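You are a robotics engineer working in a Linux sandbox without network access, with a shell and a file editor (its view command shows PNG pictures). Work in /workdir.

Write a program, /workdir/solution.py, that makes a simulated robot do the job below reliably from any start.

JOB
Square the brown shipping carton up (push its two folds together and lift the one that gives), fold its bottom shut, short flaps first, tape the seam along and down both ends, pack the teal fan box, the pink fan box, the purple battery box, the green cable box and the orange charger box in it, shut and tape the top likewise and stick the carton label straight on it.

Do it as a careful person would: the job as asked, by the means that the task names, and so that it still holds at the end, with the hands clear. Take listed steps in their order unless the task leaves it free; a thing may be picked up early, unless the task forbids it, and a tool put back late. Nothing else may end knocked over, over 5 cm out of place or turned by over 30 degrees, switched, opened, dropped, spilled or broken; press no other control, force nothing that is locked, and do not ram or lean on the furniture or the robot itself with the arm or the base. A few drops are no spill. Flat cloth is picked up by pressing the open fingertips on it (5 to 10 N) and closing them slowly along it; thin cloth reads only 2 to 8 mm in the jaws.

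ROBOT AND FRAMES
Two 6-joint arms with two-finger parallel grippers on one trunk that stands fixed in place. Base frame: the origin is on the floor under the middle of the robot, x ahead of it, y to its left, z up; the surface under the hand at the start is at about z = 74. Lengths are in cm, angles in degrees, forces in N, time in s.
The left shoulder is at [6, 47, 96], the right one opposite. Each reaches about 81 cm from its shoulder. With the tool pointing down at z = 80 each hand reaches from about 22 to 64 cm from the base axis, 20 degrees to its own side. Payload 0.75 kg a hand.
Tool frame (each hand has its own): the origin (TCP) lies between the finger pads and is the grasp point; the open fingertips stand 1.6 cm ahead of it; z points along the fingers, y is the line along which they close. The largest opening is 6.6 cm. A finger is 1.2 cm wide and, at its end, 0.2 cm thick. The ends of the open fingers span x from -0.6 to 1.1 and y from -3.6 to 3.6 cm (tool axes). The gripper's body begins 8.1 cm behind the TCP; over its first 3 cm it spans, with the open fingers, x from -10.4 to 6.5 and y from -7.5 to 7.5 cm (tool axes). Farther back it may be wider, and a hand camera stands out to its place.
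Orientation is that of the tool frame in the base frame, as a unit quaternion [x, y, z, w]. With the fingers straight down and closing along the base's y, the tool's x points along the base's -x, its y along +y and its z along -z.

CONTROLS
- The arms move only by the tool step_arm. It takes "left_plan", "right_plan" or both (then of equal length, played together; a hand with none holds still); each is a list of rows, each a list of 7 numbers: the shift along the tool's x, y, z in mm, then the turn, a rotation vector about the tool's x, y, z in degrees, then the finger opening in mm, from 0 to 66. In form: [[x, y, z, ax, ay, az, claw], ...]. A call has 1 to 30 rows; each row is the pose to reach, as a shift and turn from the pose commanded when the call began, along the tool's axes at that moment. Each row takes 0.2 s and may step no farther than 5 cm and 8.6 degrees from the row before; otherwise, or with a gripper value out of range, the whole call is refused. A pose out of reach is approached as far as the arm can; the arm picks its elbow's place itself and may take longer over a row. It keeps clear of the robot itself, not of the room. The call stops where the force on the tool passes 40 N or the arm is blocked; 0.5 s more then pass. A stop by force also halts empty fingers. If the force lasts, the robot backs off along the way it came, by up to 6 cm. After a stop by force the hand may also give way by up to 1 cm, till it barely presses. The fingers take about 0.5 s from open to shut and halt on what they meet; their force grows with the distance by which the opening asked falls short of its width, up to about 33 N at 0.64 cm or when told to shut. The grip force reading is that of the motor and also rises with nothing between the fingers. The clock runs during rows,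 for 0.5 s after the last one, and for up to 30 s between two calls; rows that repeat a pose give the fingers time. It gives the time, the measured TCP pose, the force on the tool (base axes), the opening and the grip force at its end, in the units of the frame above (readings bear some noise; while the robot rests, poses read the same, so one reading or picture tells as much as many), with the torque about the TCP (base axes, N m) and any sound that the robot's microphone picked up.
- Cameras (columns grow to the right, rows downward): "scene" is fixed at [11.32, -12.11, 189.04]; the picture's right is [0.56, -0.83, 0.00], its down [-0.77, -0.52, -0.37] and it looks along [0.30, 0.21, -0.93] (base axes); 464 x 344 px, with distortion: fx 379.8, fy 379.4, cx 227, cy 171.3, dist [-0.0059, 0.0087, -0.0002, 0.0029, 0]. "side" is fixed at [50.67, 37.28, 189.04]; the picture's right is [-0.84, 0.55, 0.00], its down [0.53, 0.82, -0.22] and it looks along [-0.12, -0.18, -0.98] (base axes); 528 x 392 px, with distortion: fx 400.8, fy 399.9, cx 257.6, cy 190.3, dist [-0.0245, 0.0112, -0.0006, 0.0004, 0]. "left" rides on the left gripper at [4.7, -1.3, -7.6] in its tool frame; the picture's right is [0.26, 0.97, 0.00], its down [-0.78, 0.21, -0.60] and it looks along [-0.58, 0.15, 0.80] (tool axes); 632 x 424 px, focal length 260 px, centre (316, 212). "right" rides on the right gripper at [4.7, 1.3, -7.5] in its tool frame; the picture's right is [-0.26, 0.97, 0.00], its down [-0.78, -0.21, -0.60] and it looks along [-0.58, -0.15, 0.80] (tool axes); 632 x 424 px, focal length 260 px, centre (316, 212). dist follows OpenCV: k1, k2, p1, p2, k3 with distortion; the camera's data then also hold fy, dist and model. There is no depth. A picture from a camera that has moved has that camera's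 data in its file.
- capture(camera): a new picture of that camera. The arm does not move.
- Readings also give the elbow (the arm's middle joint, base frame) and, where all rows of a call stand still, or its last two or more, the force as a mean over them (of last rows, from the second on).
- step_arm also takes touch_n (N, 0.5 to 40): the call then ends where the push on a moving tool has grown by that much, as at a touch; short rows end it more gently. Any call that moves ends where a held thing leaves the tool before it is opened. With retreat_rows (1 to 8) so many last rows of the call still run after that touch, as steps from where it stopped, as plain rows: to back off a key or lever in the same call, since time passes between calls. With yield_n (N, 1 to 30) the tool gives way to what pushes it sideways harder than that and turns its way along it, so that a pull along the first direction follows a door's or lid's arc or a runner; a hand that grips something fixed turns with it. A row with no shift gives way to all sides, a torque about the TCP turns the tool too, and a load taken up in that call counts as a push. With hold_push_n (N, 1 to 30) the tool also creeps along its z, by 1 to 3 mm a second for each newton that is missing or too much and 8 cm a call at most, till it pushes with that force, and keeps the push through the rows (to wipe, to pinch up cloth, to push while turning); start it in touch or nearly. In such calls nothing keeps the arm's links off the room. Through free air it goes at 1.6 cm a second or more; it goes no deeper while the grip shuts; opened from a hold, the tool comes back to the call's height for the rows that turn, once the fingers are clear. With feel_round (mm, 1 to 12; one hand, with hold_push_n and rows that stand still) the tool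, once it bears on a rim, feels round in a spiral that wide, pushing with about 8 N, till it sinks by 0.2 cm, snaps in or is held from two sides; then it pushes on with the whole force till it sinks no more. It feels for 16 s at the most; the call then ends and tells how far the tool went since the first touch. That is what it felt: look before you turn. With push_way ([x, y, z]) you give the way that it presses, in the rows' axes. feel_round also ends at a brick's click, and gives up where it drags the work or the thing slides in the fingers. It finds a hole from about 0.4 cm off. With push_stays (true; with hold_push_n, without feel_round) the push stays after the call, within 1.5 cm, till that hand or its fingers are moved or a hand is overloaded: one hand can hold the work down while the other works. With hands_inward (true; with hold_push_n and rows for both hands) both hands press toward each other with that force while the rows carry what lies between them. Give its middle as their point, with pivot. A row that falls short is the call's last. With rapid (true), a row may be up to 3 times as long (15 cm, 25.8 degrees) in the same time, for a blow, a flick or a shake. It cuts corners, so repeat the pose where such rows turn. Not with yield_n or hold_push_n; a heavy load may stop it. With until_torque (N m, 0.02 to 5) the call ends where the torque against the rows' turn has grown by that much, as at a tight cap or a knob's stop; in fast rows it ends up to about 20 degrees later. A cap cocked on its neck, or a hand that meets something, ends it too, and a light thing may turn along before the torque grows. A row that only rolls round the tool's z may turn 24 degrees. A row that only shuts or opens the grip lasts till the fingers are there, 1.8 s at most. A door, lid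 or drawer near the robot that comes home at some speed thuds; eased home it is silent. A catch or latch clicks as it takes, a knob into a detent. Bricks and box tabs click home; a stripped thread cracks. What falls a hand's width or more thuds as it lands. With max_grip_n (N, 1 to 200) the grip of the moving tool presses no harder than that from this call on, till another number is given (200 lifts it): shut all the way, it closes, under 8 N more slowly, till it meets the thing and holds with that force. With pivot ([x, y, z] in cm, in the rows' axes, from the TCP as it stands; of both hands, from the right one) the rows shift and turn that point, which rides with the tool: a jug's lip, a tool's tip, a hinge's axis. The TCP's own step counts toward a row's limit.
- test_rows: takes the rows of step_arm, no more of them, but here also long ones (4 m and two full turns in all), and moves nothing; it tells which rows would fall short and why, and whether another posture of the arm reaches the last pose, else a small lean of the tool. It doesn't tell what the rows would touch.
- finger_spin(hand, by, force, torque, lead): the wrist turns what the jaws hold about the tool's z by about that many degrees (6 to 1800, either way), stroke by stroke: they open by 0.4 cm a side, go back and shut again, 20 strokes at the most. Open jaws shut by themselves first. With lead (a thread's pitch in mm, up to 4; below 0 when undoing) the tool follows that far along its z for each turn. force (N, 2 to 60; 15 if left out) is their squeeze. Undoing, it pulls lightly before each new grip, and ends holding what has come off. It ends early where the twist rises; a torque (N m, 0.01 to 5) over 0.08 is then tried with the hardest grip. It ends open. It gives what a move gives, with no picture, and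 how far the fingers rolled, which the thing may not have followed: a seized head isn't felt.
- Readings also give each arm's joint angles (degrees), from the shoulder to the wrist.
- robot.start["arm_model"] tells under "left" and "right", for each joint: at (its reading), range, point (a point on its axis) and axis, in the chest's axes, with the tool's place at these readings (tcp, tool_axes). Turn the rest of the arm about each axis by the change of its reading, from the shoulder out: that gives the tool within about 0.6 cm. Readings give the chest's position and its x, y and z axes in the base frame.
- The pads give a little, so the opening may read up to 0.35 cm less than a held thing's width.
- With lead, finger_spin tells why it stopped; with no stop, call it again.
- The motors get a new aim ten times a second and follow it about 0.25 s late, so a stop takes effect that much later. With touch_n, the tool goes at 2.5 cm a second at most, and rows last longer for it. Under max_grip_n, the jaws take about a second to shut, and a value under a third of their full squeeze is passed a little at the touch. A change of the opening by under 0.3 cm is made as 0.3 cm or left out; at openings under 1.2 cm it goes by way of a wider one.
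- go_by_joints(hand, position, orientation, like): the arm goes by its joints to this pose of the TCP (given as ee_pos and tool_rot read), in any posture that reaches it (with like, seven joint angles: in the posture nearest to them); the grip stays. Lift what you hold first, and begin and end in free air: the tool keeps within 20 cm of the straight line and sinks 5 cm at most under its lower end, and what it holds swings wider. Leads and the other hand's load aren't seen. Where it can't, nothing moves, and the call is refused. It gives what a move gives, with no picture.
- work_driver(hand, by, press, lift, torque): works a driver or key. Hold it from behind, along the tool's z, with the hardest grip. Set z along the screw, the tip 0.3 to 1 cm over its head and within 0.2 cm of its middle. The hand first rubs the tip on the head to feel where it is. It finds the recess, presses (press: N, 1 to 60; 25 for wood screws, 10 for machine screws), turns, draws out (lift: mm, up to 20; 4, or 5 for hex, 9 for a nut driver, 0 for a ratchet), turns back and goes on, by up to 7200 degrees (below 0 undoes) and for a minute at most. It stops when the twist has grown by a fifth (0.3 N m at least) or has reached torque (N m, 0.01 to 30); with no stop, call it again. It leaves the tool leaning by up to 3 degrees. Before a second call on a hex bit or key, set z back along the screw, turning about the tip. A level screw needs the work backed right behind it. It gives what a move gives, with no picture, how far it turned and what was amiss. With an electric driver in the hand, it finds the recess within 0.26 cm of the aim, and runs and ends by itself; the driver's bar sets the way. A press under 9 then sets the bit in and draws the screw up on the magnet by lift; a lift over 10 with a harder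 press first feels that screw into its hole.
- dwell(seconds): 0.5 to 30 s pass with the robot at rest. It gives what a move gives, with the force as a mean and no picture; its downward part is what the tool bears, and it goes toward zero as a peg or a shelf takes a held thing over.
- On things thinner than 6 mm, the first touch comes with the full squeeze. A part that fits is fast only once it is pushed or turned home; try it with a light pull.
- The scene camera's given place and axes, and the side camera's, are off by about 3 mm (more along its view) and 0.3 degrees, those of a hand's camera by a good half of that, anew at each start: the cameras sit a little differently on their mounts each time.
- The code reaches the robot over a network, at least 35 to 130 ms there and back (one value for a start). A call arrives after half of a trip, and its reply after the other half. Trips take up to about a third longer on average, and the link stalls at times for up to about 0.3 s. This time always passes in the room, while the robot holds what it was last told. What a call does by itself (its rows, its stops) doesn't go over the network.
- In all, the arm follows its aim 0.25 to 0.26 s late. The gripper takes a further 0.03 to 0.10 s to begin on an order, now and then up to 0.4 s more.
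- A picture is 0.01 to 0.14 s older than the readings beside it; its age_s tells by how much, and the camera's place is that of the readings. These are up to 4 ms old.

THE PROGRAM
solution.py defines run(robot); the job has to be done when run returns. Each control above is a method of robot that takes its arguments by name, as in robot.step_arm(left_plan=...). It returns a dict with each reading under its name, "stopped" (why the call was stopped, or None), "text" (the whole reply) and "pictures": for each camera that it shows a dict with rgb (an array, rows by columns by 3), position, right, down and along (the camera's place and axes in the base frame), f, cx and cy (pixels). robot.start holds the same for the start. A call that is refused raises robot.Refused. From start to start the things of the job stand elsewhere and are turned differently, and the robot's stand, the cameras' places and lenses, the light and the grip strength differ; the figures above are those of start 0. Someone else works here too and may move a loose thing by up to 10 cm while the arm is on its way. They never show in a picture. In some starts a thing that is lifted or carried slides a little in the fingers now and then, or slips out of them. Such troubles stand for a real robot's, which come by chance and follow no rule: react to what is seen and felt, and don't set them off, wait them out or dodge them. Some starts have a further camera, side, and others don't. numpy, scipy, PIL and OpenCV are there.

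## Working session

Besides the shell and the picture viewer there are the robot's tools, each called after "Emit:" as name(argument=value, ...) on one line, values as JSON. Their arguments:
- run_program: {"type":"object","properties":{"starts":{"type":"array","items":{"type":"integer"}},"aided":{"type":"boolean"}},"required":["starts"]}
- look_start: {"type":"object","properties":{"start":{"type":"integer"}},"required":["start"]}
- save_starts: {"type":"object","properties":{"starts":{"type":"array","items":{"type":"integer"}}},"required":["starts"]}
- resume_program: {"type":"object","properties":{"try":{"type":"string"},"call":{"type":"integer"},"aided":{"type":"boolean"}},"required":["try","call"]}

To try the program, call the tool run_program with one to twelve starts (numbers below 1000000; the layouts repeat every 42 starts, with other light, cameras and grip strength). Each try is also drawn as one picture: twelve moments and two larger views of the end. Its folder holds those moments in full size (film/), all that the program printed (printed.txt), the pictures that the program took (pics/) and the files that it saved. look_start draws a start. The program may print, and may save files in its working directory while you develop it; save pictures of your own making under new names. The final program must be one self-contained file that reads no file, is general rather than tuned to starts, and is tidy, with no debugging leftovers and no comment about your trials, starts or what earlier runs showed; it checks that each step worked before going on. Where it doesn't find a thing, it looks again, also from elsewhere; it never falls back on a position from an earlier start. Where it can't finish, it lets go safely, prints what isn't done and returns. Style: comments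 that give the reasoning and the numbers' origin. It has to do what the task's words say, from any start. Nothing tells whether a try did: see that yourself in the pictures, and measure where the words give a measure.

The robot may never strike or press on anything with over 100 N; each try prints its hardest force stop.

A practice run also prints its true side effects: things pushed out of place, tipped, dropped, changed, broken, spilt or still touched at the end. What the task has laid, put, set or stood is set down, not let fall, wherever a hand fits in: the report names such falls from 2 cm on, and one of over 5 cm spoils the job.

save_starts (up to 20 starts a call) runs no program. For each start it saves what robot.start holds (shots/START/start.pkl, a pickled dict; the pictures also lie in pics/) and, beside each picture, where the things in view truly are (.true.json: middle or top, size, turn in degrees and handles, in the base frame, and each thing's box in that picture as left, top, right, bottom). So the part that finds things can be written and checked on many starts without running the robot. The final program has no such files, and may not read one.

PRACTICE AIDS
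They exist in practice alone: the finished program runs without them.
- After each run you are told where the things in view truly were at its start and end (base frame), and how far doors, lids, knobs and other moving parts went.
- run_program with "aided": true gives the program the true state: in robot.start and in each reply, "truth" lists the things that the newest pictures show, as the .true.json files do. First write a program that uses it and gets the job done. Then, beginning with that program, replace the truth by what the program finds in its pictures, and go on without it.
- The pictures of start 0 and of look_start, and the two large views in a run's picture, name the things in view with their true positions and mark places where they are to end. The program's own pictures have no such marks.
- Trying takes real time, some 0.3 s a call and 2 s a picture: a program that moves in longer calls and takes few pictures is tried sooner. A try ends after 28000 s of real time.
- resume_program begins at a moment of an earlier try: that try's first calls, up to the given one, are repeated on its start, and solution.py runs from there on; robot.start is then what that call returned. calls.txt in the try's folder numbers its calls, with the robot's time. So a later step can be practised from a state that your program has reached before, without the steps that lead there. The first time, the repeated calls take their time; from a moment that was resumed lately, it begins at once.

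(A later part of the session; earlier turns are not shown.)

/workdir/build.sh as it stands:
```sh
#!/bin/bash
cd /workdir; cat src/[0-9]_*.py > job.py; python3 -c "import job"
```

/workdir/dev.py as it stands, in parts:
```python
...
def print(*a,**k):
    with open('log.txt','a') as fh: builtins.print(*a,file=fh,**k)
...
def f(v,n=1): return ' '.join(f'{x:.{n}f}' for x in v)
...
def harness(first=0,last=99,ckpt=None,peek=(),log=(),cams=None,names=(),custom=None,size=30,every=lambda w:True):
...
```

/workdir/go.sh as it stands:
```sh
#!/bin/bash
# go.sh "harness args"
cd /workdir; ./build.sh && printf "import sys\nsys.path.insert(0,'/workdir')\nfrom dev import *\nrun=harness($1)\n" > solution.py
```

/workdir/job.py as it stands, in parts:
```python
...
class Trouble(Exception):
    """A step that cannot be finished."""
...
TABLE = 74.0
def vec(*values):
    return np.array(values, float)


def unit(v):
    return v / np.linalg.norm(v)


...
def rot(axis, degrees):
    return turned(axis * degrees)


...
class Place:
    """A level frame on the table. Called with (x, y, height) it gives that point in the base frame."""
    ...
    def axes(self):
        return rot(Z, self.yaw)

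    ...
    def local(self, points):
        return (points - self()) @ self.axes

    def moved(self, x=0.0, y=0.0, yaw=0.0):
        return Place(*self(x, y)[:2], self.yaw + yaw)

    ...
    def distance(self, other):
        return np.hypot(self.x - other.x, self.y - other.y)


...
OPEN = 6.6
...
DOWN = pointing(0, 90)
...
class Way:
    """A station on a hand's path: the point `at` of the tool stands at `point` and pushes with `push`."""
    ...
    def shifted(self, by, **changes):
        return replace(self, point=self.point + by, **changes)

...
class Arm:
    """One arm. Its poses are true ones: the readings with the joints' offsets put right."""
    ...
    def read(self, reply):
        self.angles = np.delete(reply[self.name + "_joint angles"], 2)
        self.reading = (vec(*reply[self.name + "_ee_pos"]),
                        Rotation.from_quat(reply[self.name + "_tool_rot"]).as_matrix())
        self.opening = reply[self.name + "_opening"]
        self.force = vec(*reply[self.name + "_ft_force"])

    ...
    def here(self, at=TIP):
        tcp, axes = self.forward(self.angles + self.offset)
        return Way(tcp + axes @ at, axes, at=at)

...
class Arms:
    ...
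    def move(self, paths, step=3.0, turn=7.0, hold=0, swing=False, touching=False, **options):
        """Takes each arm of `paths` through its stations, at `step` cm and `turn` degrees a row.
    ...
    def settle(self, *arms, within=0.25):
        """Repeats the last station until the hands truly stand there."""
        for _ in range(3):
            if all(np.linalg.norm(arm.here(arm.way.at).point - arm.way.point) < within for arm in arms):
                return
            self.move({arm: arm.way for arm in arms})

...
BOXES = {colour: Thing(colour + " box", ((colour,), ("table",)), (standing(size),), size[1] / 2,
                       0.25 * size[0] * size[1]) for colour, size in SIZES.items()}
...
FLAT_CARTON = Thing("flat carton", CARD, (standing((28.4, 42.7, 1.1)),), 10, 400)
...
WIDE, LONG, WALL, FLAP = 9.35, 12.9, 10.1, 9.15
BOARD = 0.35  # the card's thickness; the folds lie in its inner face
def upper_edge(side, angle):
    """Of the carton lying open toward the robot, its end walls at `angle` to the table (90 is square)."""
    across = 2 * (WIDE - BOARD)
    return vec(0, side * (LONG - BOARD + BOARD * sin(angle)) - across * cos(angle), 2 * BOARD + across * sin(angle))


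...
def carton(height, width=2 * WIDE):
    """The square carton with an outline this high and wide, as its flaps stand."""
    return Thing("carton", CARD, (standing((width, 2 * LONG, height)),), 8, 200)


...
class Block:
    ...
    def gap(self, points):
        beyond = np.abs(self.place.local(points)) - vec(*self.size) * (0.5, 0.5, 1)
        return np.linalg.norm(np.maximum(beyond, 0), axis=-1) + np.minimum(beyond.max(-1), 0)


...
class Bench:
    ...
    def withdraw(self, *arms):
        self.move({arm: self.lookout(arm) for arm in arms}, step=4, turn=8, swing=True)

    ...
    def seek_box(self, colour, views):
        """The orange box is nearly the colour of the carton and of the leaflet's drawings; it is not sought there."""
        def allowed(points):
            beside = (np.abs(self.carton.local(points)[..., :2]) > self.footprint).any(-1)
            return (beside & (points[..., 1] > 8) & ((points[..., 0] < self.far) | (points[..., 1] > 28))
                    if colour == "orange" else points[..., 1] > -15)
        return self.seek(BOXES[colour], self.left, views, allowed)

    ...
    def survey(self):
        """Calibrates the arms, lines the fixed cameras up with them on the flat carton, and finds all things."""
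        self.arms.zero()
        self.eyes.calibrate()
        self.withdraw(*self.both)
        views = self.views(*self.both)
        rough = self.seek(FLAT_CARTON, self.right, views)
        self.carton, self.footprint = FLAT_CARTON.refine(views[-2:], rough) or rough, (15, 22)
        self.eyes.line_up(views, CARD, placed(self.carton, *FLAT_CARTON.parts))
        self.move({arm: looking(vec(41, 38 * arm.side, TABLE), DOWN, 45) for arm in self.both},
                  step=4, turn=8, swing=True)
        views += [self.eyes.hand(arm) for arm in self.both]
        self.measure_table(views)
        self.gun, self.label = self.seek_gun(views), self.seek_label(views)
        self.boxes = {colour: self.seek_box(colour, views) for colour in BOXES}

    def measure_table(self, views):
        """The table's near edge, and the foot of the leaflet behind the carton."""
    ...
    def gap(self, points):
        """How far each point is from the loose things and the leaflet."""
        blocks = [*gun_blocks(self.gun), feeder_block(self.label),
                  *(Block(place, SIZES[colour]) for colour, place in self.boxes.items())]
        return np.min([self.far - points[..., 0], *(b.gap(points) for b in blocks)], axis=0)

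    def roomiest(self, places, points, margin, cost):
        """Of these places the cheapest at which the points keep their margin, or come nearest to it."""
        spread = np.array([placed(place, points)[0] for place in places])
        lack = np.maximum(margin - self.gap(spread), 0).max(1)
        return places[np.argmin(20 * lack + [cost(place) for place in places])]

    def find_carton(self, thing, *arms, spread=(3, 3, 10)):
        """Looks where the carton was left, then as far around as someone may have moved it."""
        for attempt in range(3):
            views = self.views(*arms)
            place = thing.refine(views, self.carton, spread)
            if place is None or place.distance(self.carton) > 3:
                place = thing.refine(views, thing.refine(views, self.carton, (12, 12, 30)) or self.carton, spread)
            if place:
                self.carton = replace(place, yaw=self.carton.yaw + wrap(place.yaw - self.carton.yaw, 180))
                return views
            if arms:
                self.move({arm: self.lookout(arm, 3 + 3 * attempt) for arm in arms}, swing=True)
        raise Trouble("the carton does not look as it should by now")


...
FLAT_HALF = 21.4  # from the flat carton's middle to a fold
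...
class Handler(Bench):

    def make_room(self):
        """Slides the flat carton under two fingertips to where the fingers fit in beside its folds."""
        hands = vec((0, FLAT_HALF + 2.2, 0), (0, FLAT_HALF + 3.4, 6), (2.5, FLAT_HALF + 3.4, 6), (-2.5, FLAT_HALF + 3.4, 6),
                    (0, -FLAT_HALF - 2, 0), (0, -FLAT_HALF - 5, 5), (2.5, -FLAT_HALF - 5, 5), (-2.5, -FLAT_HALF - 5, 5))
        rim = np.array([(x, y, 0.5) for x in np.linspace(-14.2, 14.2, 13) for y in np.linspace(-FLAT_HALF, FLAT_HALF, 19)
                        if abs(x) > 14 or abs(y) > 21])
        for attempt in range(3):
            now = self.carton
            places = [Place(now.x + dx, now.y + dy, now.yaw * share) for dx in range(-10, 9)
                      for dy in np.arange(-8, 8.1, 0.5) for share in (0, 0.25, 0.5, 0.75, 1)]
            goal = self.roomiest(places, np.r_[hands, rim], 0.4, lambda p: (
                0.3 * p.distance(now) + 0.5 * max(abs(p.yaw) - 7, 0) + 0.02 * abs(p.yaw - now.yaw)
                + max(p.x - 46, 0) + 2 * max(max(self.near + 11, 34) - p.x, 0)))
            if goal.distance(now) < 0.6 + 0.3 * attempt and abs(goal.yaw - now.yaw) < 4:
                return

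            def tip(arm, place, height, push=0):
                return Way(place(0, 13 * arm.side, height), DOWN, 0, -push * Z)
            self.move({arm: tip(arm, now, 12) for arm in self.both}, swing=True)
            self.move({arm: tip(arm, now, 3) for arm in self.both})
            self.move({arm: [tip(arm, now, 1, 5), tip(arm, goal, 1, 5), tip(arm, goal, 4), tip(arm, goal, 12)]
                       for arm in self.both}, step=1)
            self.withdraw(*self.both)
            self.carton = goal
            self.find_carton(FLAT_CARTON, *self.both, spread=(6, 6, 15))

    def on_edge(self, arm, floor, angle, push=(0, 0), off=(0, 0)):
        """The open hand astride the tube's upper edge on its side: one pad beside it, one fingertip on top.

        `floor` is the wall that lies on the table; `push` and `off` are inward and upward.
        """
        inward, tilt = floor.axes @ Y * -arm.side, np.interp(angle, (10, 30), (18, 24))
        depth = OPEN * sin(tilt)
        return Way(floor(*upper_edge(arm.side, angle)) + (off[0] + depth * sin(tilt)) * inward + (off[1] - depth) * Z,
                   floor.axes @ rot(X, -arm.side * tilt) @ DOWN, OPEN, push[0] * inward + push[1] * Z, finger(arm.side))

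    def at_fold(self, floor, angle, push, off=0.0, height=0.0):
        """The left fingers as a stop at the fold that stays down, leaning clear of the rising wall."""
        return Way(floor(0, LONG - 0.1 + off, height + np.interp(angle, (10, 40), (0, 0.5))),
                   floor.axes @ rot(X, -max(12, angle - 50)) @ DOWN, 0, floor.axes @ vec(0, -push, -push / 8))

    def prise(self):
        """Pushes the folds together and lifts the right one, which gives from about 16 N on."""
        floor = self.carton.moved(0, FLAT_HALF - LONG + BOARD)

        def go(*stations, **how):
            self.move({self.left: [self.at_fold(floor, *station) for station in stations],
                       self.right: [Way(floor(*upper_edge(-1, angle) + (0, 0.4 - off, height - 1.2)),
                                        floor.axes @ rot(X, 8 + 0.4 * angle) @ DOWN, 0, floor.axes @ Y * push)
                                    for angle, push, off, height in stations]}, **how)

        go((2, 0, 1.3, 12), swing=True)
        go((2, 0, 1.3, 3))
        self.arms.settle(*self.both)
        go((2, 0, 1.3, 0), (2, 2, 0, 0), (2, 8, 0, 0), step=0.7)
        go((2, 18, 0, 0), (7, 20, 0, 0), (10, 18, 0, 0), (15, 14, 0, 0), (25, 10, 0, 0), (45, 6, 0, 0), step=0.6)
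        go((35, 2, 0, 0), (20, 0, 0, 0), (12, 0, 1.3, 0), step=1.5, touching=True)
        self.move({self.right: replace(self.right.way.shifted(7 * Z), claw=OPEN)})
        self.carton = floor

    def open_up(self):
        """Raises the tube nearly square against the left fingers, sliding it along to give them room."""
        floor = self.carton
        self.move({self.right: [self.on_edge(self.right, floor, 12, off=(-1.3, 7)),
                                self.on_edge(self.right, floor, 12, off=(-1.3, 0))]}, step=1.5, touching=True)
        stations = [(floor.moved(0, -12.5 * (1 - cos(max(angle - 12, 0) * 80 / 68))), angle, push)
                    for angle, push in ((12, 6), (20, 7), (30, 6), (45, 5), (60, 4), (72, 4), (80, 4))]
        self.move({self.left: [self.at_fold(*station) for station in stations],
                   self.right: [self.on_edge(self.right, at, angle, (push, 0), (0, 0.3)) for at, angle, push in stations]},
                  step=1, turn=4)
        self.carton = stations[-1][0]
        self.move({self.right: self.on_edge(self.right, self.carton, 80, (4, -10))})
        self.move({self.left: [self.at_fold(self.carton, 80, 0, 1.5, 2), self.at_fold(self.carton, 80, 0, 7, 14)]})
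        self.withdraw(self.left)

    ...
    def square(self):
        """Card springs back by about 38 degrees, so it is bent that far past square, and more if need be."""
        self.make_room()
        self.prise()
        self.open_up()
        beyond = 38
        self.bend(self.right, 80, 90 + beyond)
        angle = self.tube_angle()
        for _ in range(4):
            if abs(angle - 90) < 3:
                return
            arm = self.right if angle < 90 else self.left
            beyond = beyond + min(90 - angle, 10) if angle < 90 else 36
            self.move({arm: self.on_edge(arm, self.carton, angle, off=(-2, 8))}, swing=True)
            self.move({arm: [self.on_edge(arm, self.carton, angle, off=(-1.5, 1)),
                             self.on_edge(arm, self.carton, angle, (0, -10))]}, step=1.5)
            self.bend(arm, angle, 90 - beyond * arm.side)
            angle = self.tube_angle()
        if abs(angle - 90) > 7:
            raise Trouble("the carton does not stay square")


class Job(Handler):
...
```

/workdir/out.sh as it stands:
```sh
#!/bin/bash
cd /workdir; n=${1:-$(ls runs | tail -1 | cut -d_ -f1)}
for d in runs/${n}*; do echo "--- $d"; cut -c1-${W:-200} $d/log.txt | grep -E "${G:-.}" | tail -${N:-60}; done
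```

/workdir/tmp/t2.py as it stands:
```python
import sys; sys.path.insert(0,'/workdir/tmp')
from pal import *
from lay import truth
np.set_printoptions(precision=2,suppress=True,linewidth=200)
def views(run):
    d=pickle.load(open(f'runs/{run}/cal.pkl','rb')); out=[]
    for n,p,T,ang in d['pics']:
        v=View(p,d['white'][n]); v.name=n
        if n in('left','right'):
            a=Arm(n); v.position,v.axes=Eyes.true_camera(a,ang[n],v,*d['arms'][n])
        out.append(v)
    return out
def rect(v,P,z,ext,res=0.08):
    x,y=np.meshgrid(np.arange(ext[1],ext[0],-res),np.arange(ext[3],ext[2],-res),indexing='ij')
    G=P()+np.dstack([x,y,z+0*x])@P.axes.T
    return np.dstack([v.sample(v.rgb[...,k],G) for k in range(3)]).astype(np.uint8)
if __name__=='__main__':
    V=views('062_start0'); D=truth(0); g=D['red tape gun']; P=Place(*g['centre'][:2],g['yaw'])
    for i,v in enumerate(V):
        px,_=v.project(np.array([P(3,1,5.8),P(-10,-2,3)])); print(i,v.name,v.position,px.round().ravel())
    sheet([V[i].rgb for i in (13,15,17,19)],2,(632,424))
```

```bash
cd /workdir; ./out.sh
```

```text
--- runs/069_start13
#35 make_room:859 L e[-0.3 0.2 -0.2] F[-2 3 1] o0.0 R e[-0.1 0.1 -0.3] F[-2 -5 -0] o0.0 | bw178 lw2 rw2
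#37 make_room:860 L e[0.2 -0.2 0.1] F[0 -0 1] o0.0 R e[0.2 0.1 0.1] F[0 -0 1] o0.0 | bw178 lw2 rw2
#39 make_room:861 L e[0.1 0.3 -0.5] F[1 -0 -3] o0.0 R e[-0.1 -0.3 -0.6] F[0 2 -3] o0.0 | bw178 lw2 rw2
#46 make_room:859 L e[-0.2 0.2 -0.6] F[-3 3 1] o0.0 R e[-0.4 -0.3 -0.3] F[-3 -5 1] o0.0 | bw178 lw2 rw2
#48 make_room:860 L e[0.2 -0.1 0.0] F[1 -1 1] o0.0 R e[0.1 0.3 0.1] F[1 0 3] o0.0 | bw178 lw2 rw2
#50 make_room:861 L e[-0.0 0.2 -0.3] F[0 0 -3] o0.0 R e[-0.1 -0.1 -0.4] F[1 0 -3] o0.0 | bw178 lw2 rw2
#57 go:887 L e[0.1 -0.1 -0.2] F[1 -0 2] o0.0 R e[-0.1 -0.0 0.0] F[1 1 2] o0.0 | bw178 lw2 rw2
#59 go:887 L e[0.1 -0.1 0.0] F[0 -1 2] o0.0 R e[0.2 0.0 0.1] F[1 -0 2] o0.0 | bw178 lw2 rw2
#61 go:887 L e[-0.0 0.1 0.1] F[-2 10 -0] o0.0 R e[0.2 -0.0 0.0] F[1 -11 -1] o0.0 | bw178 lw2
#63 go:887 L e[0.1 1.3 -0.4] F[3 13 -5] o0.0 R e[1.5 -2.0 -0.5] F[1 -18 2] o0.0 | bw178 lw2 rw2
#65 go:887 L e[-0.1 0.0 0.0] F[2 -2 -3] o0.0 R e[0.1 0.0 -0.1] F[1 1 1] o0.0 | bw178 lw2 rw2
#67 prise:898 R e[0.0 -0.1 -0.5] F[0 1 -4] o6.6 | bw178 lw2 rw2
#69 open_up:904 R e[-0.1 -0.0 0.4] F[1 0 4] o6.6 | bw178 lw2 rw2
#71 open_up:908 L e[0.0 -0.3 0.3] F[1 0 3] o0.0 R e[-0.7 0.6 0.3] F[-2 -3 -2] o6.6 | bw178 lw2
#73 open_up:912 R e[-0.9 0.2 -0.6] F[1 -0 3] o6.6 | bw178 lw2
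#75 open_up:913 L e[-0.1 0.1 -0.3] F[-0 -1 -2] o0.0 | bw178 lw2
#78 bend:918 R e[-1.0 -0.3 -1.4] F[-4 -4 -0] o6.6 | bw178 lw2
#80 bend:921 R e[-0.1 -0.2 -0.1] F[1 1 -3] o6.6 | bw178 lw2
tube [34.2  6.8  2.5  1.1]
#87 square:948 R e[0.0 0.0 0.1] F[1 1 2] o6.6 | C[34.0 7.4 74.2]-87/0 bw178
   ! 88 {'stopped in row 8 (right hand)': 'the force on the tool passed its limit at 52 N (the readings are from '}
#89 square:949 R e[0.0 0.0 0.0] F[-2 -0 5] o6.6 | C[34.0 7.4 74.2]-87/0 bw178
FAILED in 1 call 89 Trouble('the arm was stopped: stopped in row 8 (right hand): the force on the tool passed its limit at 52 N (the readings are from after the stop); the commanded pose is now the me
```

View /workdir/runs/069_start13/peek0.png

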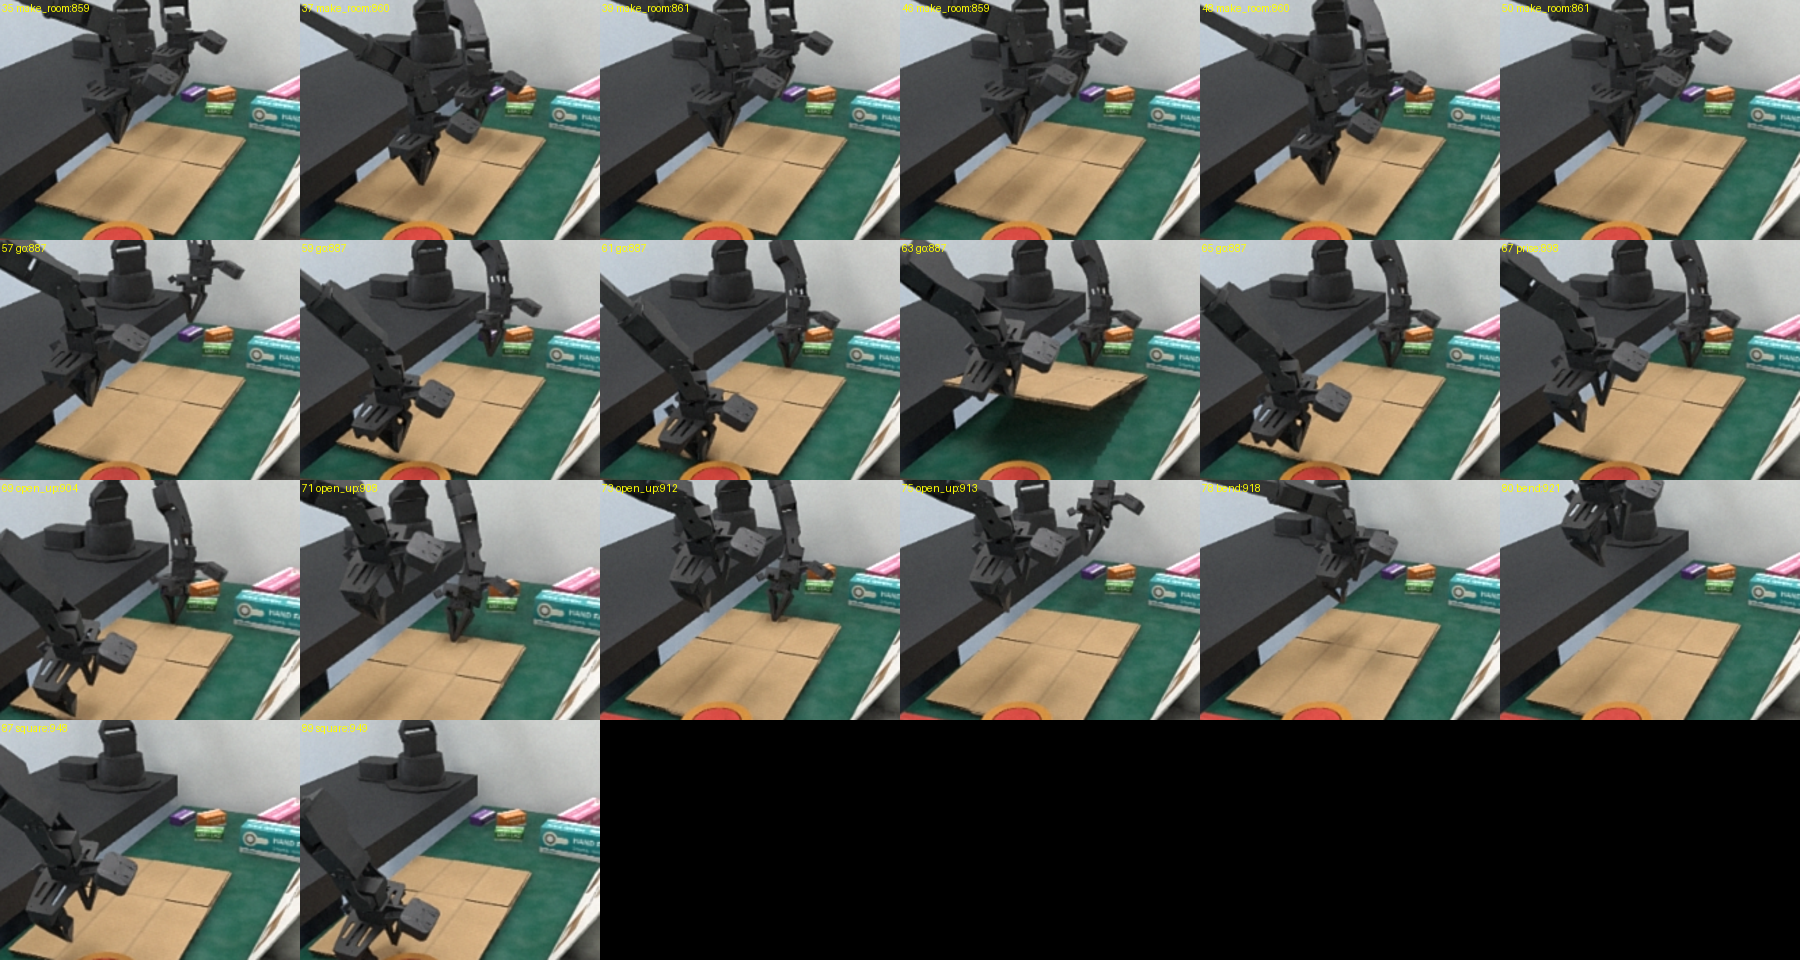

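```bash
cd /workdir; cat > solution.py <<'E'
import sys
sys.path.insert(0,'/workdir')
from dev import *
def test(J,P):
    L,R=J.both
    J.withdraw(L,R); J.find_carton(FLAT_CARTON,L,R); c=J.carton; print(c)
    def way(arm,t,push,h,off=0,down=0):
        s=arm.side; F=c.axes@vec(0,-s*push,-down*(push>0)); y=FLAT_HALF+off
        return Way(c(0,s*(y+.2),h),c.axes@rot(X,-s*t)@DOWN,0,F)
    th=lambda:([t['now'] for t in P.truth if t['name'].endswith(('left wall','right wall'))]+[180-t['now'] for t in P.truth if t['name'].endswith('back wall')])[0]
    def trial(l,r,dl,F0,hl=0):
        J.move({L:[way(L,l,0,1,1.2),way(L,l,0,hl,1.2)],R:[way(R,r,0,1,1.2),way(R,r,0,0.1,1.2)]},touching=True)
        J.move({L:[way(L,l,2,hl,0,dl),way(L,l,8,hl,0,dl)],R:[way(R,r,2,0.1),way(R,r,8,0.1)]},step=.7)
        out=[]
        J.move({L:way(L,l,F0,hl,0,dl),R:way(R,r,F0,.1)},step=.5); out.append(round(th(),1))
        for F in (F0,F0+4,F0+8,F0+12):
            J.move({L:way(L,l,F,hl,0,dl),R:way(R,r,F,1.8)},step=.5,hold=1); out.append(round(th(),1))
            if th()>4: break
        z=[t['centre'][2] for t in P.truth if t['name'].endswith(('back wall'))]
        print(l,r,dl,F0,hl,out,z,'tips',f(c.local(L.here().point),2),'|',f(c.local(R.here().point),2))
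        J.move({L:[way(L,l,4,0),way(L,l,0,0,1.2),way(L,l,0,1,1.2)],R:[way(R,r,4,0),way(R,r,0,0,1.2),way(R,r,0,1,1.2)]},touching=True)
    J.move({L:way(L,12,0,12,1),R:way(R,12,0,12,1)},swing=True)
    J.move({L:way(L,12,0,3,1.2),R:way(R,12,0,3,1.2)}); J.arms.settle(L,R)
    for a in [(12,9,2,18),(12,9,2,8),(12,0,2,8),(12,0,2,18),(19,0,2,8),(19,5,2,8),(19,5,2,18),(19,10,2,18),(25,5,2,8),(25,5,2,18),(19,5,0,8,.5),(25,5,0,8,.5),(5,5,2,14),(12,5,6,8)]: trial(*a)
run=harness(first=1,ckpt='067',custom=test)
E
```

```text
(no output)
```

Emit:
resume_program(try="067_start13", call=33, aided=true)

```text
start 13: the program ran to its end; ended at 161 s after 95 calls; force stops 1, the hardest at 40 N; side effects: set carton left bottom is still touched; picture: runs/070_start13/film.png
truly, at the start (base frame, cm): brown shipping carton middle [31.7, 21.4, 74.2], turned -85.0 degrees; teal fan box middle [54.3, 35.9, 77.3], turned 176.0 degrees; brown shipping carton inside top [27.3, 21.0, 83.3], turned -85.0 degrees; pink fan box middle [52.5, 50.7, 77.3], turned -108.0 degrees; purple battery box middle [24.6, 47.3, 75.2], turned 79.0 degrees; green cable box middle [35.6, 38.8, 75.2], turned -166.0 degrees; orange charger box middle [32.9, 48.0, 75.7], turned -128.0 degrees; carton label middle [59.6, -34.6, 81.5], turned -96.0 degrees; brown shipping carton back wall middle [33.1, 3.4, 75.2], turned to 178.0 degrees (shut 90.0, open 0.0); brown shipping carton back bottom flap middle [23.5, 2.7, 75.2], turned to 0.0 degrees (shut 90.0, open 0.0); brown shipping carton right wall middle [33.4, -0.1, 74.5], turned to 2.0 degrees (shut 90.0, open 0.0); brown shipping carton right bottom flap middle [24.2, -0.8, 74.5], turned to -0.0 degrees (shut 90.0, open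 0.0); brown shipping carton back top flap middle [42.7, 4.2, 75.2], turned to 0.0 degrees (shut 90.0, open 0.0); brown shipping carton right top flap middle [42.6, 0.7, 74.5], turned to -0.0 degrees (shut 90.0, open 0.0); brown shipping carton front bottom flap middle [22.1, 20.6, 74.2], turned to 0.0 degrees (shut 90.0, open 0.0); brown shipping carton left wall middle [31.4, 24.9, 74.9], turned to 2.0 degrees (shut 90.0, open 0.0)
truly, at the end (base frame, cm): teal fan box middle [54.7, 35.9, 77.3], turned 177.0 degrees; brown shipping carton inside top [33.2, 20.6, 83.3], turned -90.0 degrees; pink fan box middle [52.5, 50.7, 77.3], turned -108.0 degrees; purple battery box middle [24.6, 47.3, 75.2], turned 79.0 degrees; green cable box middle [35.6, 38.8, 75.2], turned -166.0 degrees; orange charger box middle [32.9, 48.0, 75.7], turned -128.0 degrees; carton label middle [59.6, -34.6, 81.5], turned -96.0 degrees; brown shipping carton left bottom flap middle [28.4, 24.1, 74.8], turned to 0.3 degrees (shut 90.0, open 0.0); brown shipping carton left wall middle [37.6, 24.1, 74.9], turned to 2.0 degrees (shut 90.0, open 0.0); brown shipping carton front bottom flap middle [28.0, 20.6, 74.2], turned to 0.0 degrees (shut 90.0, open 0.0); red tape gun middle [39.1, -28.4, 76.9], turned 11.0 degrees; brown shipping carton left top flap middle [46.9, 24.0, 74.9], turned to -0.0 degrees (shut 90.0, open 0.0); brown shipping carton front top flap middle [47.3, 20.5, 74.2], turned to 0.2 degrees (shut 90.0, open 0.0); brown shipping carton right wall middle [37.5, -1.0, 74.5], turned to 2.0 degrees (shut 90.0, open 0.0); brown shipping carton right bottom flap middle [28.2, -0.9, 74.5], turned to 0.0 degrees (shut 90.0, open 0.0); brown shipping carton back wall middle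 [37.5, 2.6, 75.2], turned to 178.0 degrees (shut 90.0, open 0.0)
truly, parts that move: brown shipping carton back wall turns from 90 (shut) to 0 (open) degrees: 178 at the start, 173.5 to 178 on the way, 178 at the end; brown shipping carton back bottom flap turns from 90 (shut) to 0 (open) degrees: 0 at the start, 0 to 0 on the way, 0 at the end; brown shipping carton right wall turns from 90 (shut) to 0 (open) degrees: 2 at the start, 2 to 6.5 on the way, 2 at the end; brown shipping carton right bottom flap turns from 90 (shut) to 0 (open) degrees: -0 at the start, -0 to -0 on the way, 0 at the end; brown shipping carton back top flap turns from 90 (shut) to 0 (open) degrees: 0 at the start, 0 to 0 on the way, 0 at the end; brown shipping carton right top flap turns from 90 (shut) to 0 (open) degrees: -0 at the start, -0 to 0.2 on the way, 0.2 at the end; brown shipping carton front bottom flap turns from 90 (shut) to 0 (open) degrees: 0 at the start, 0 to 0.2 on the way, 0 at the end; brown shipping carton left wall turns from 90 (shut) to 0 (open) degrees: 2 at the start, 2 to 6.5 on the way, 2 at the end
```

```bash
cd /workdir; ./out.sh
```

```text
--- runs/070_start13
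Place(x=np.float64(33.043886504872845), y=np.float64(3.739724026789817), yaw=np.float64(0.4445819173509875))
12 9 2 18 0 [2.0, 2.0, 2.0, 6.2] [76.5] tips 0.13 21.60 -0.02 | 0.36 -21.38 1.49
12 9 2 8 0 [2.0, 2.0, 2.0, 6.0] [76.4] tips 0.16 21.46 0.07 | 0.07 -21.46 1.63
12 0 2 8 0 [2.0, 2.0, 2.0, 2.0, 6.4] [76.6] tips 0.02 21.63 -0.08 | 0.17 -21.52 1.54
12 0 2 18 0 [2.0, 5.8] [76.4] tips 0.27 21.75 0.08 | 0.19 -21.33 1.61
19 0 2 8 0 [2.0, 2.0, 2.0, 6.5] [76.6] tips -0.05 21.80 -0.03 | -0.05 -21.32 1.61
19 5 2 8 0 [2.0, 2.0, 2.0, 6.5] [76.6] tips -0.01 21.58 0.01 | 0.04 -21.38 1.62
19 5 2 18 0 [2.7, 5.9] [76.4] tips 0.07 21.63 0.02 | 0.07 -21.31 1.56
19 10 2 18 0 [2.4, 6.5] [76.6] tips -0.05 21.59 0.08 | 0.09 -21.31 1.60
25 5 2 8 0 [2.0, 2.0, 6.2] [76.5] tips -0.06 21.60 0.08 | -0.11 -21.29 1.62
25 5 2 18 0 [2.2, 5.4] [76.3] tips -0.03 21.73 -0.03 | 0.05 -21.22 1.50
19 5 0 8 0.5 [2.0, 2.0, 2.0, 2.0, 2.0] [75.2] tips -1.10 18.95 1.01 | -1.33 -17.77 2.74
25 5 0 8 0.5 [2.0, 2.0, 2.0, 2.0, 2.0] [75.2] tips -1.15 18.86 1.21 | -1.28 -17.82 2.73
5 5 2 14 0 [2.0, 2.0, 2.0, 2.0, 2.0] [75.2] tips -0.79 17.29 1.17 | -1.71 -16.79 2.99
   ! 128 {'stopped in row 3 (left hand)': 'the force on the tool passed its limit at 40 N (the readings are from '}
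FAILED in 1 call 128 Trouble('the arm was stopped: stopped in row 3 (left hand): the force on the tool passed its limit at 40 N (the readings are from after the stop); the commanded pose is now the me
```

```bash
cd /workdir; cat tmp/t5.py | head -40; python3 - <<'E'
import pickle,sys
sys.path.insert(0,'/workdir')
from job import *
L=pickle.load(open('tmp/layouts.pkl','rb'))
print(type(L), len(L)); k=list(L)[0] if isinstance(L,dict) else 0; print(L[k])
E
```

```text
import sys; sys.path.insert(0,'/workdir/tmp')
from t2 import *
import time
from multiprocessing import Pool
def one(s):
    D=truth(s); V=[start_view(s,c) for c in('scene','side')]; out={}; msg=''
    t0=time.time()
    flat=FLAT_CARTON.search(V); gun=GUN.search(V)
    clear=lambda P:(np.abs(flat.local(P)[...,:2])>[14.5,21.5]).any(-1)&(P[...,1]>0)
    out={'flat':flat,'gun':gun,'label':LABEL.search(V,lambda P:P[...,1]<-20)}
    for c,T in BOXES.items(): out[c]=T.search(V,clear)
    for k,p in out.items():
        t=[t for n,t in D.items() if n=={'flat':'brown shipping carton','gun':'red tape gun','label':'carton label'}.get(k) or n.startswith(k)]
        if p is None: msg+=f' {k}:NONE'; continue
        if not t: continue
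        q=Place(*t[0]['centre'][:2],t[0]['yaw']+(90 if k in('flat','label') else 0))
        if k=='flat': q=q.moved(0,-9)
        if p.distance(q)>1.6 or abs(wrap(p.yaw-q.yaw,180))>7: msg+=f' {k}:{p.x-q.x:.1f},{p.y-q.y:.1f},{wrap(p.yaw-q.yaw,180):.0f}'
    G=table_grid(0); tab=np.max([v.sample(v.mask('table'),G) for v in V],axis=0)
    out['edge']=G[np.argmax(tab.mean(1)>0.2),0,0]
    v=min(V,key=lambda v:v.axes[2,2]); w=cv2.blur(v.sample(v.mask('white'),G),(9,3))[:,41:82]>0.6; w[:30]=0
    out['leaf']=G[np.argmax(w.any(1)),0,0] if w.any() else 76
    return s,out,msg,time.time()-t0
if __name__=='__main__':
    R=Pool(2).map(one,range(62)); pickle.dump({s:o for s,o,_,_ in R},open('tmp/layouts.pkl','wb'))
    for s,o,m,t in R:
        if m: print(s,m)
    print(np.mean([r[3] for r in R]))
    f=lambda p:'-' if p is None else f'{p.x:.0f},{p.y:.0f},{p.yaw:.0f}'
    for s,o,_,_ in R[:42]: print(f"{s}: e{o['edge']:.0f} l{o['leaf']:.0f} F{f(o['flat'])} G{f(o['gun'])} L{f(o['label'])}",end=' | ' if s%2==0 else '\n')
<class 'dict'> 62
{'flat': Place(x=np.float64(40.279094756497564), y=np.float64(8.703394677762656), yaw=np.float64(-2.8015664864071823)), 'gun': Place(x=np.float64(39.063826347649), y=np.float64(-21.9996734852687), yaw=np.float64(2.5835293093069254)), 'label': Place(x=np.float64(45.56847615796041), y=np.float64(-39.561110482809895), yaw=np.float64(21.892792043040515)), 'teal': Place(x=np.float64(38.87213834845795), y=np.float64(38.25901946681818), yaw=np.float64(-6.873702990747319)), 'pink': Place(x=np.float64(47.876580911411075), y=np.float64(48.76033081417021), yaw=np.float64(-5.7368621128681525)), 'purple': Place(x=np.float64(23.381219233072745), y=np.float64(54.971360785632925), yaw=np.float64(78.7971862995374)), 'green': Place(x=np.float64(45.346309997267554),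 y=np.float64(59.44892368631735), yaw=np.float64(5.792068183456536)), 'orange': Place(x=np.float64(31.105093443341605), y=np.float64(58.83149312318295), yaw=np.float64(-81.66999811841183)), 'edge': np.float64(17.0), 'leaf': np.float64(60.0)}
```

```bash
cd /workdir; python3 - <<'E'
p='src/4_bench.py'; s=open(p).read()
old=s[s.index('    def roomiest('):s.index('    def find_carton(')]
new='''    def roomiest(self, places, points, margin, cost):
        """Of these places the cheapest at which the points keep their margin, or come nearest to it."""
        turns = {yaw: points @ rot(Z, yaw).T for yaw in {place.yaw for place in places}}
        lack = np.maximum(margin - self.gap(np.array([turns[p.yaw] + (p.x, p.y, TABLE) for p in places])), 0).max(1)
        best = np.argmin(20 * lack + [cost(place) for place in places])
        print('roomiest', places[best], lack[best])
        return places[best]

'''
s=s.replace(old,new); open(p,'w').write(s)
p='src/5_carton.py'; s=open(p).read()
old=s[s.index('    def make_room('):s.index('    def on_edge(')]
new='''    def make_room(self):
        """Slides the flat carton under two fingertips to where the hands fit in beside its folds."""
        hands = np.array([(x, side * (FLAT_HALF + out), z) for x in (-1.5, 0, 1.5)
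                          for side, out, z in ((1, 1.4, 0), (1, 3.4, 3), (1, 5.6, 6.4), (-1, 1.4, 0), (-1, 3.6, 5.6))])
        rim = np.array([(x, y, 0.5) for x in np.linspace(-14.2, 14.2, 13) for y in np.linspace(-FLAT_HALF, FLAT_HALF, 19)
                        if abs(x) > 14 or abs(y) > 21])

        def cost(place):
            effort = 0.3 * place.distance(now) + 0.02 * abs(place.yaw - now.yaw) + (4 + 3 * attempt) * (place != now)
            reach = max(place.x - 45, 0) + 2 * max(max(self.near + 11, 33) - place.x, 0)
            return effort + reach + 0.5 * max(abs(place.yaw) - 7, 0)

        def tip(arm, place, height, push=0 * Z):
            return Way(place(0, 13 * arm.side, height), DOWN, 0, push)

        for attempt in range(3):
            now = self.carton
            goal = self.roomiest([Place(now.x + dx, now.y + dy, now.yaw * share) for dx in range(-12, 9)
                                  for dy in np.arange(-9, 9.1, 0.5) for share in (0, 0.25, 0.5, 0.75, 1)],
                                 np.r_[hands, rim], 0.4, cost)
            if goal == now:
                return
            self.move({arm: tip(arm, now, 12) for arm in self.both}, swing=True)
            self.move({arm: tip(arm, now, 3) for arm in self.both})
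            # The table's friction, about half the push, is added along the way.
            drag = {arm: 2.5 * unit(tip(arm, goal, 0).point - tip(arm, now, 0).point) - 5 * Z for arm in self.both}
            self.move({arm: [tip(arm, now, 1, -5 * Z), tip(arm, goal, 1, drag[arm]), tip(arm, goal, 1),
                             tip(arm, goal, 4), tip(arm, goal, 12)] for arm in self.both}, step=1)
            self.withdraw(*self.both)
            self.carton = goal
            self.find_carton(FLAT_CARTON, *self.both, spread=(6, 6, 15))

'''
s=s.replace(old,new)
s=s.replace("-max(12, angle - 50)","-max(19, angle - 50)")
old=s[s.index('    def prise('):s.index('    def open_up(')]
new='''    def prise(self, force):
        """Pushes the folds together and lifts the right one; tells whether the carton gave.

        Flat, it is close to a dead centre: it opens only if the long walls take the push, so the
        left fingers lean until their tip meets the lower layer and the right ones bear on the upper.
        """
        floor = self.carton.moved(0, FLAT_HALF - LONG + BOARD)

        def go(*stations, **how):
            self.move({self.left: [self.at_fold(floor, *station) for station in stations],
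                       self.right: [Way(floor(*upper_edge(-1, angle) + (0, 0.3 - off, height - 1.3)),
                                        floor.axes @ rot(X, 3 + 0.5 * angle) @ DOWN, 0, floor.axes @ Y * push)
                                    for angle, push, off, height in stations]}, **how)

        go((2, 0, 1, 12), swing=True)
        go((2, 0, 1, 3))
        self.arms.settle(*self.both)
        go((2, 0, 1, -0.1), (2, 2, 0, -0.1), (2, 8, 0, 0), (2, force, 0, 0), (8, force, 0, 0), step=0.6, hold=2)
        go((12, 18, 0, 0), (17, 14, 0, 0), (25, 10, 0, 0), (45, 6, 0, 0), step=0.8)
        # Opened to 45 degrees, the folds are 2.8 cm closer than those of a carton lifted flat.
        opened = np.linalg.norm(self.left.here().point - self.right.here().point) < 2 * FLAT_HALF - 1.6
        print('span', np.linalg.norm(self.left.here().point - self.right.here().point))
        if opened:
            go((35, 2, 0, 0), (20, 0, 0, 0), (12, 0, 1.3, 0), step=1.5, touching=True)
            self.move({self.right: replace(self.right.way.shifted(7 * Z), claw=OPEN)})
            self.carton = floor
        else:
            go((25, 6, 0, 0), (2, 6, 0, 0), (2, 0, 1, 0), (2, 0, 1, 12), step=1.5)
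            self.withdraw(*self.both)
        return opened

'''
s=s.replace(old,new)
s=s.replace('''        self.make_room()
        self.prise()
''','''        for force in (22, 26, 28, 28):
            self.find_carton(FLAT_CARTON, *self.both)
            self.make_room()
            if self.prise(force):
                break
        else:
            raise Trouble("the flat carton does not open")
''')
s=s.replace("""        self.move({self.right: [self.on_edge(self.right, floor, 12, off=(-1.3, 7)),
                                self.on_edge(self.right, floor, 12, off=(-1.3, 0))]}, step=1.5, touching=True)""","""        self.move({self.right: [self.on_edge(self.right, floor, 12, off=(-1, 7)),
                                self.on_edge(self.right, floor, 12, off=(-1, 0))]}, step=1.5, touching=True)""")
open(p,'w').write(s)
p='src/4_bench.py'; s=open(p).read()
s=s.replace("""        self.boxes = {colour: self.seek_box(colour, views) for colour in BOXES}
""","""        self.boxes = {colour: self.seek_box(colour, views) for colour in BOXES}
        self.withdraw(*self.both)
""")
open(p,'w').write(s)
E
./build.sh; cat > tmp/room.py <<'E'
import pickle,sys
sys.path.insert(0,'/workdir')
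import job
from job import *
L=pickle.load(open('/workdir/tmp/layouts.pkl','rb'))
class Stop(Exception): pass
for s in range(42):
    o=L[s]; J=Job.__new__(Job); J.carton=o['flat']; J.gun=o['gun']; J.label=o['label']; J.near=o['edge']; J.far=o['leaf']
    if s==4: J.gun=J.gun
    J.boxes={c:o[c] for c in BOXES if o[c]}; J.both=Arm('left'),Arm('right')
    def mv(*a,**k): raise Stop
    J.move=mv; out=[]
    job.print=lambda _,p,l:out.append(f'{p.x:.0f},{p.y:.0f},{p.yaw:.0f} lack {l:.1f}')
    if not(J.gun and J.label and J.carton): print(s,'missing'); continue
    try: J.make_room(); m=''
    except Stop: m='moved'
    c=J.carton; print(s,f'{c.x:.0f},{c.y:.0f},{c.yaw:.0f} ->',*out,m,end=' | ' if s%3<2 else '\n')
E
python3 tmp/room.py
```

```text
0 40,9,-3 -> 37,8,-3 lack 0.0 moved | 1 44,1,-5 -> 44,1,-5 lack 0.0  | 2 39,5,0 -> 37,5,0 lack 0.0 moved
3 39,5,-0 -> 38,5,-0 lack 0.0 moved | 4 34,5,0 -> 34,3,0 lack 0.0 moved | 5 39,5,0 -> 38,5,0 lack 0.0 moved
6 28,9,8 -> 33,9,6 lack 0.0 moved | 7 42,3,5 -> 42,4,1 lack 0.0 moved | 8 39,5,0 -> 38,4,0 lack 0.0 moved
9 38,2,-23 -> 38,2,-6 lack 0.0 moved | 10 40,7,-12 -> 40,7,-12 lack 0.0  | 11 40,7,-10 -> 40,7,-5 lack 0.0 moved
12 39,5,1 -> 39,6,1 lack 0.0 moved | 13 32,13,5 -> 32,13,5 lack 0.0  | 14 37,7,7 -> 38,9,5 lack 0.0 moved
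15 37,3,0 -> 35,3,0 lack 0.0 moved | 16 36,7,-5 -> 36,6,-5 lack 0.0 moved | 17 35,3,-4 -> 35,3,-4 lack 0.0 
18 32,3,3 -> 32,3,3 lack 0.0  | 19 35,3,19 -> 35,4,5 lack 0.0 moved | 20 44,6,0 -> 35,5,0 lack 0.0 moved
21 39,10,0 -> 37,10,0 lack 0.0 moved | 22 39,5,0 -> 38,5,0 lack 0.0 moved | 23 42,3,-0 -> 39,6,-0 lack 0.0 moved
24 39,5,-0 -> 39,5,-0 lack 0.1  | 25 39,4,6 -> 39,4,6 lack 0.0  | 26 42,3,-6 -> 38,3,-6 lack 0.0 moved
27 31,8,6 -> 33,9,6 lack 0.0 moved | 28 41,7,23 -> 39,8,0 lack 0.0 moved | 29 42,12,5 -> 41,13,5 lack 0.0 moved
30 52,15,-6 -> 44,15,-6 lack 0.0 moved | 31 39,4,-8 -> 39,4,-8 lack 0.0  | 32 42,4,2 -> 42,4,2 lack 0.0 
33 40,0,-2 -> 36,1,-2 lack 0.0 moved | 34 39,5,1 -> 37,5,1 lack 0.0 moved | 35 34,5,-0 -> 32,5,-0 lack 0.0 moved
36 42,6,4 -> 45,4,4 lack 0.0 moved | 37 40,3,5 -> 40,3,5 lack 0.0  | 38 45,5,1 -> 44,5,1 lack 0.0 moved
39 32,3,10 -> 33,4,5 lack 0.0 moved | 40 39,5,-0 -> 37,5,-0 lack 0.0 moved | 41 49,5,-0 -> 45,5,-0 lack 0.0 moved
```

```bash
cd /workdir; ./go.sh "first=0,last=1,peek=(1,),cams=('scene',),every=lambda w:not w.startswith(('make_room',))"
```

```text
(no output)
```

Emit:
run_program(starts=[13], aided=true)

```text
start 13: the program ran to its end; ended at 79 s after 65 calls; force stops 0; side effects: none; picture: runs/071_start13/film.png
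truly, at the start (base frame, cm): brown shipping carton middle [31.7, 21.4, 74.2], turned -85.0 degrees; teal fan box middle [54.3, 35.9, 77.3], turned 176.0 degrees; brown shipping carton inside top [27.3, 21.0, 83.3], turned -85.0 degrees; pink fan box middle [52.5, 50.7, 77.3], turned -108.0 degrees; purple battery box middle [24.6, 47.3, 75.2], turned 79.0 degrees; green cable box middle [35.6, 38.8, 75.2], turned -166.0 degrees; orange charger box middle [32.9, 48.0, 75.7], turned -128.0 degrees; carton label middle [59.6, -34.6, 81.5], turned -96.0 degrees; brown shipping carton back wall middle [33.1, 3.4, 75.2], turned to 178.0 degrees (shut 90.0, open 0.0); brown shipping carton back bottom flap middle [23.5, 2.7, 75.2], turned to 0.0 degrees (shut 90.0, open 0.0); brown shipping carton right wall middle [33.4, -0.1, 74.5], turned to 2.0 degrees (shut 90.0, open 0.0); brown shipping carton right bottom flap middle [24.2, -0.8, 74.5], turned to -0.0 degrees (shut 90.0, open 0.0); brown shipping carton back top flap middle [42.7, 4.2, 75.2], turned to 0.0 degrees (shut 90.0, open 0.0); brown shipping carton right top flap middle [42.6, 0.7, 74.5], turned to -0.0 degrees (shut 90.0, open 0.0); brown shipping carton front bottom flap middle [22.1, 20.6, 74.2], turned to 0.0 degrees (shut 90.0, open 0.0); brown shipping carton left wall middle [31.4, 24.9, 74.9], turned to 2.0 degrees (shut 90.0, open 0.0)
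truly, at the end (base frame, cm): teal fan box middle [54.4, 35.9, 77.3], turned 177.0 degrees; brown shipping carton inside top [28.7, 10.8, 83.3], turned -84.0 degrees; pink fan box middle [52.5, 50.7, 77.3], turned -108.0 degrees; purple battery box middle [24.6, 47.3, 75.2], turned 79.0 degrees; green cable box middle [35.6, 38.8, 75.2], turned -166.0 degrees; orange charger box middle [32.9, 48.0, 75.7], turned -128.0 degrees; carton label middle [59.6, -34.6, 81.5], turned -96.0 degrees; brown shipping carton back wall middle [35.1, -6.6, 75.9], turned to 175.8 degrees (shut 90.0, open 0.0); brown shipping carton right bottom flap middle [26.3, -11.1, 74.8], turned to -0.0 degrees (shut 90.0, open 0.0); brown shipping carton right top flap middle [44.6, -9.2, 74.8], turned to 0.0 degrees (shut 90.0, open 0.0); brown shipping carton back bottom flap middle [25.5, -7.6, 75.9], turned to 0.0 degrees (shut 90.0, open 0.0); red tape gun middle [39.2, -28.7, 77.0], turned 11.0 degrees; brown shipping carton back top flap middle [44.6, -5.6, 75.9], turned to 0.0 degrees (shut 90.0, open 0.0); brown shipping carton front bottom flap middle [23.6, 10.2, 74.2], turned to 0.0 degrees (shut 90.0, open 0.0); brown shipping carton front top flap middle [42.7, 12.3, 74.2], turned to 0.2 degrees (shut 90.0, open 0.0); brown shipping carton left wall middle [32.8, 14.7, 75.2], turned to 4.2 degrees (shut 90.0, open 0.0)
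truly, parts that move: brown shipping carton back wall turns from 90 (shut) to 0 (open) degrees: 178 at the start, 137.2 to 178 on the way, 175.8 at the end; brown shipping carton back bottom flap turns from 90 (shut) to 0 (open) degrees: 0 at the start, 0 to 0 on the way, 0 at the end; brown shipping carton right wall turns from 90 (shut) to 0 (open) degrees: 2 at the start, 2 to 42.8 on the way, 5 at the end; brown shipping carton right bottom flap turns from 90 (shut) to 0 (open) degrees: -0 at the start, -0 to -0 on the way, -0 at the end; brown shipping carton back top flap turns from 90 (shut) to 0 (open) degrees: 0 at the start, 0 to 0 on the way, 0 at the end; brown shipping carton right top flap turns from 90 (shut) to 0 (open) degrees: -0 at the start, -0 to -0 on the way, 0 at the end; brown shipping carton front bottom flap turns from 90 (shut) to 0 (open) degrees: 0 at the start, -0.8 to 0 on the way, 0 at the end; brown shipping carton left wall turns from 90 (shut) to 0 (open) degrees: 2 at the start, 2 to 42.8 on the way, 4.2 at the end
```

```bash
cd /workdir; ./out.sh
```

```text
--- runs/071_start13
== 0 finding the things: call 26 t=32 cpu=4 carton 32.6 12.1 5 | lw2 rw2
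roomiest Place(x=np.float64(32.56167412431851), y=np.float64(12.171260608326108), yaw=np.float64(4.944932063427416)) 0.0
#32 go:900 L e[0.2 -0.0 -0.2] F[1 -1 2] o0.0 R e[-0.1 -0.2 -0.3] F[-2 -4 1] o0.0 | bw178 lw2 rw2
#34 go:900 L e[0.2 -0.1 -0.1] F[1 -0 2] o0.0 R e[0.1 0.1 0.0] F[-0 0 2] o0.0 | bw178 lw2 rw2
#36 go:900 L e[-0.1 0.0 0.2] F[-4 24 -4] o0.0 R e[0.4 0.1 -0.5] F[7 -18 -2] o0.0 | bw174 lw6 rw6
#38 go:900 L e[0.1 0.2 0.1] F[4 4 -6] o0.0 R e[0.3 -0.2 -0.4] F[2 -5 -2] o0.0 | C[31.9 21.7 74.5]-85/1 bw137 fbf-1 lbf3 lw43 rw43
span 40.030568969657345
#40 go:900 L e[-0.0 -0.0 0.1] F[1 -1 1] o0.0 R e[0.0 -0.1 -0.1] F[1 -1 1] o0.0 | bw174 lw6 rw6
#42 prise:915 R e[0.0 -0.1 -0.5] F[1 1 -3] o6.6 | bw174 lw6 rw6
#44 open_up:925 R e[0.1 0.2 0.4] F[0 0 3] o6.6 | bw174 lw6 rw6
#46 open_up:929 L e[-0.1 -0.4 0.3] F[1 0 2] o0.0 R e[-0.9 0.5 -0.3] F[-2 -2 -2] o6.6 | bw174 lw6 rw6
#48 open_up:933 R e[-1.0 0.2 -1.0] F[1 -0 1] o6.6 | bw174 lw6 rw6
#50 open_up:934 L e[-0.2 0.3 -0.0] F[-0 -0 -3] o0.0 | bw174 lw6 rw6
#53 bend:939 R e[-1.0 -0.2 -1.7] F[-4 -10 0] o6.6 | bw174 lw6 rw6
#55 bend:942 R e[-0.2 -0.2 -0.2] F[0 1 -2] o6.6 | bw174 lw6 rw6
tube [33.3 10.8  5.9  5.7]
#62 square:974 R e[-0.0 0.1 -0.2] F[1 -0 2] o6.6 | bw174 rw6
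#64 square:975 R e[-0.5 0.2 -0.3] F[-3 0 9] o6.5 | bw175 lw5
#65 bend:939 R e[2.2 -25.7 -14.1] F[-3 0 9] o6.5 | bw176 lw4
FAILED in 1 call 65 Trouble('the right hand does not reach [33. 12. 84.]') ['square:977', 'bend:939', 'move:274', 'joints:212']
```

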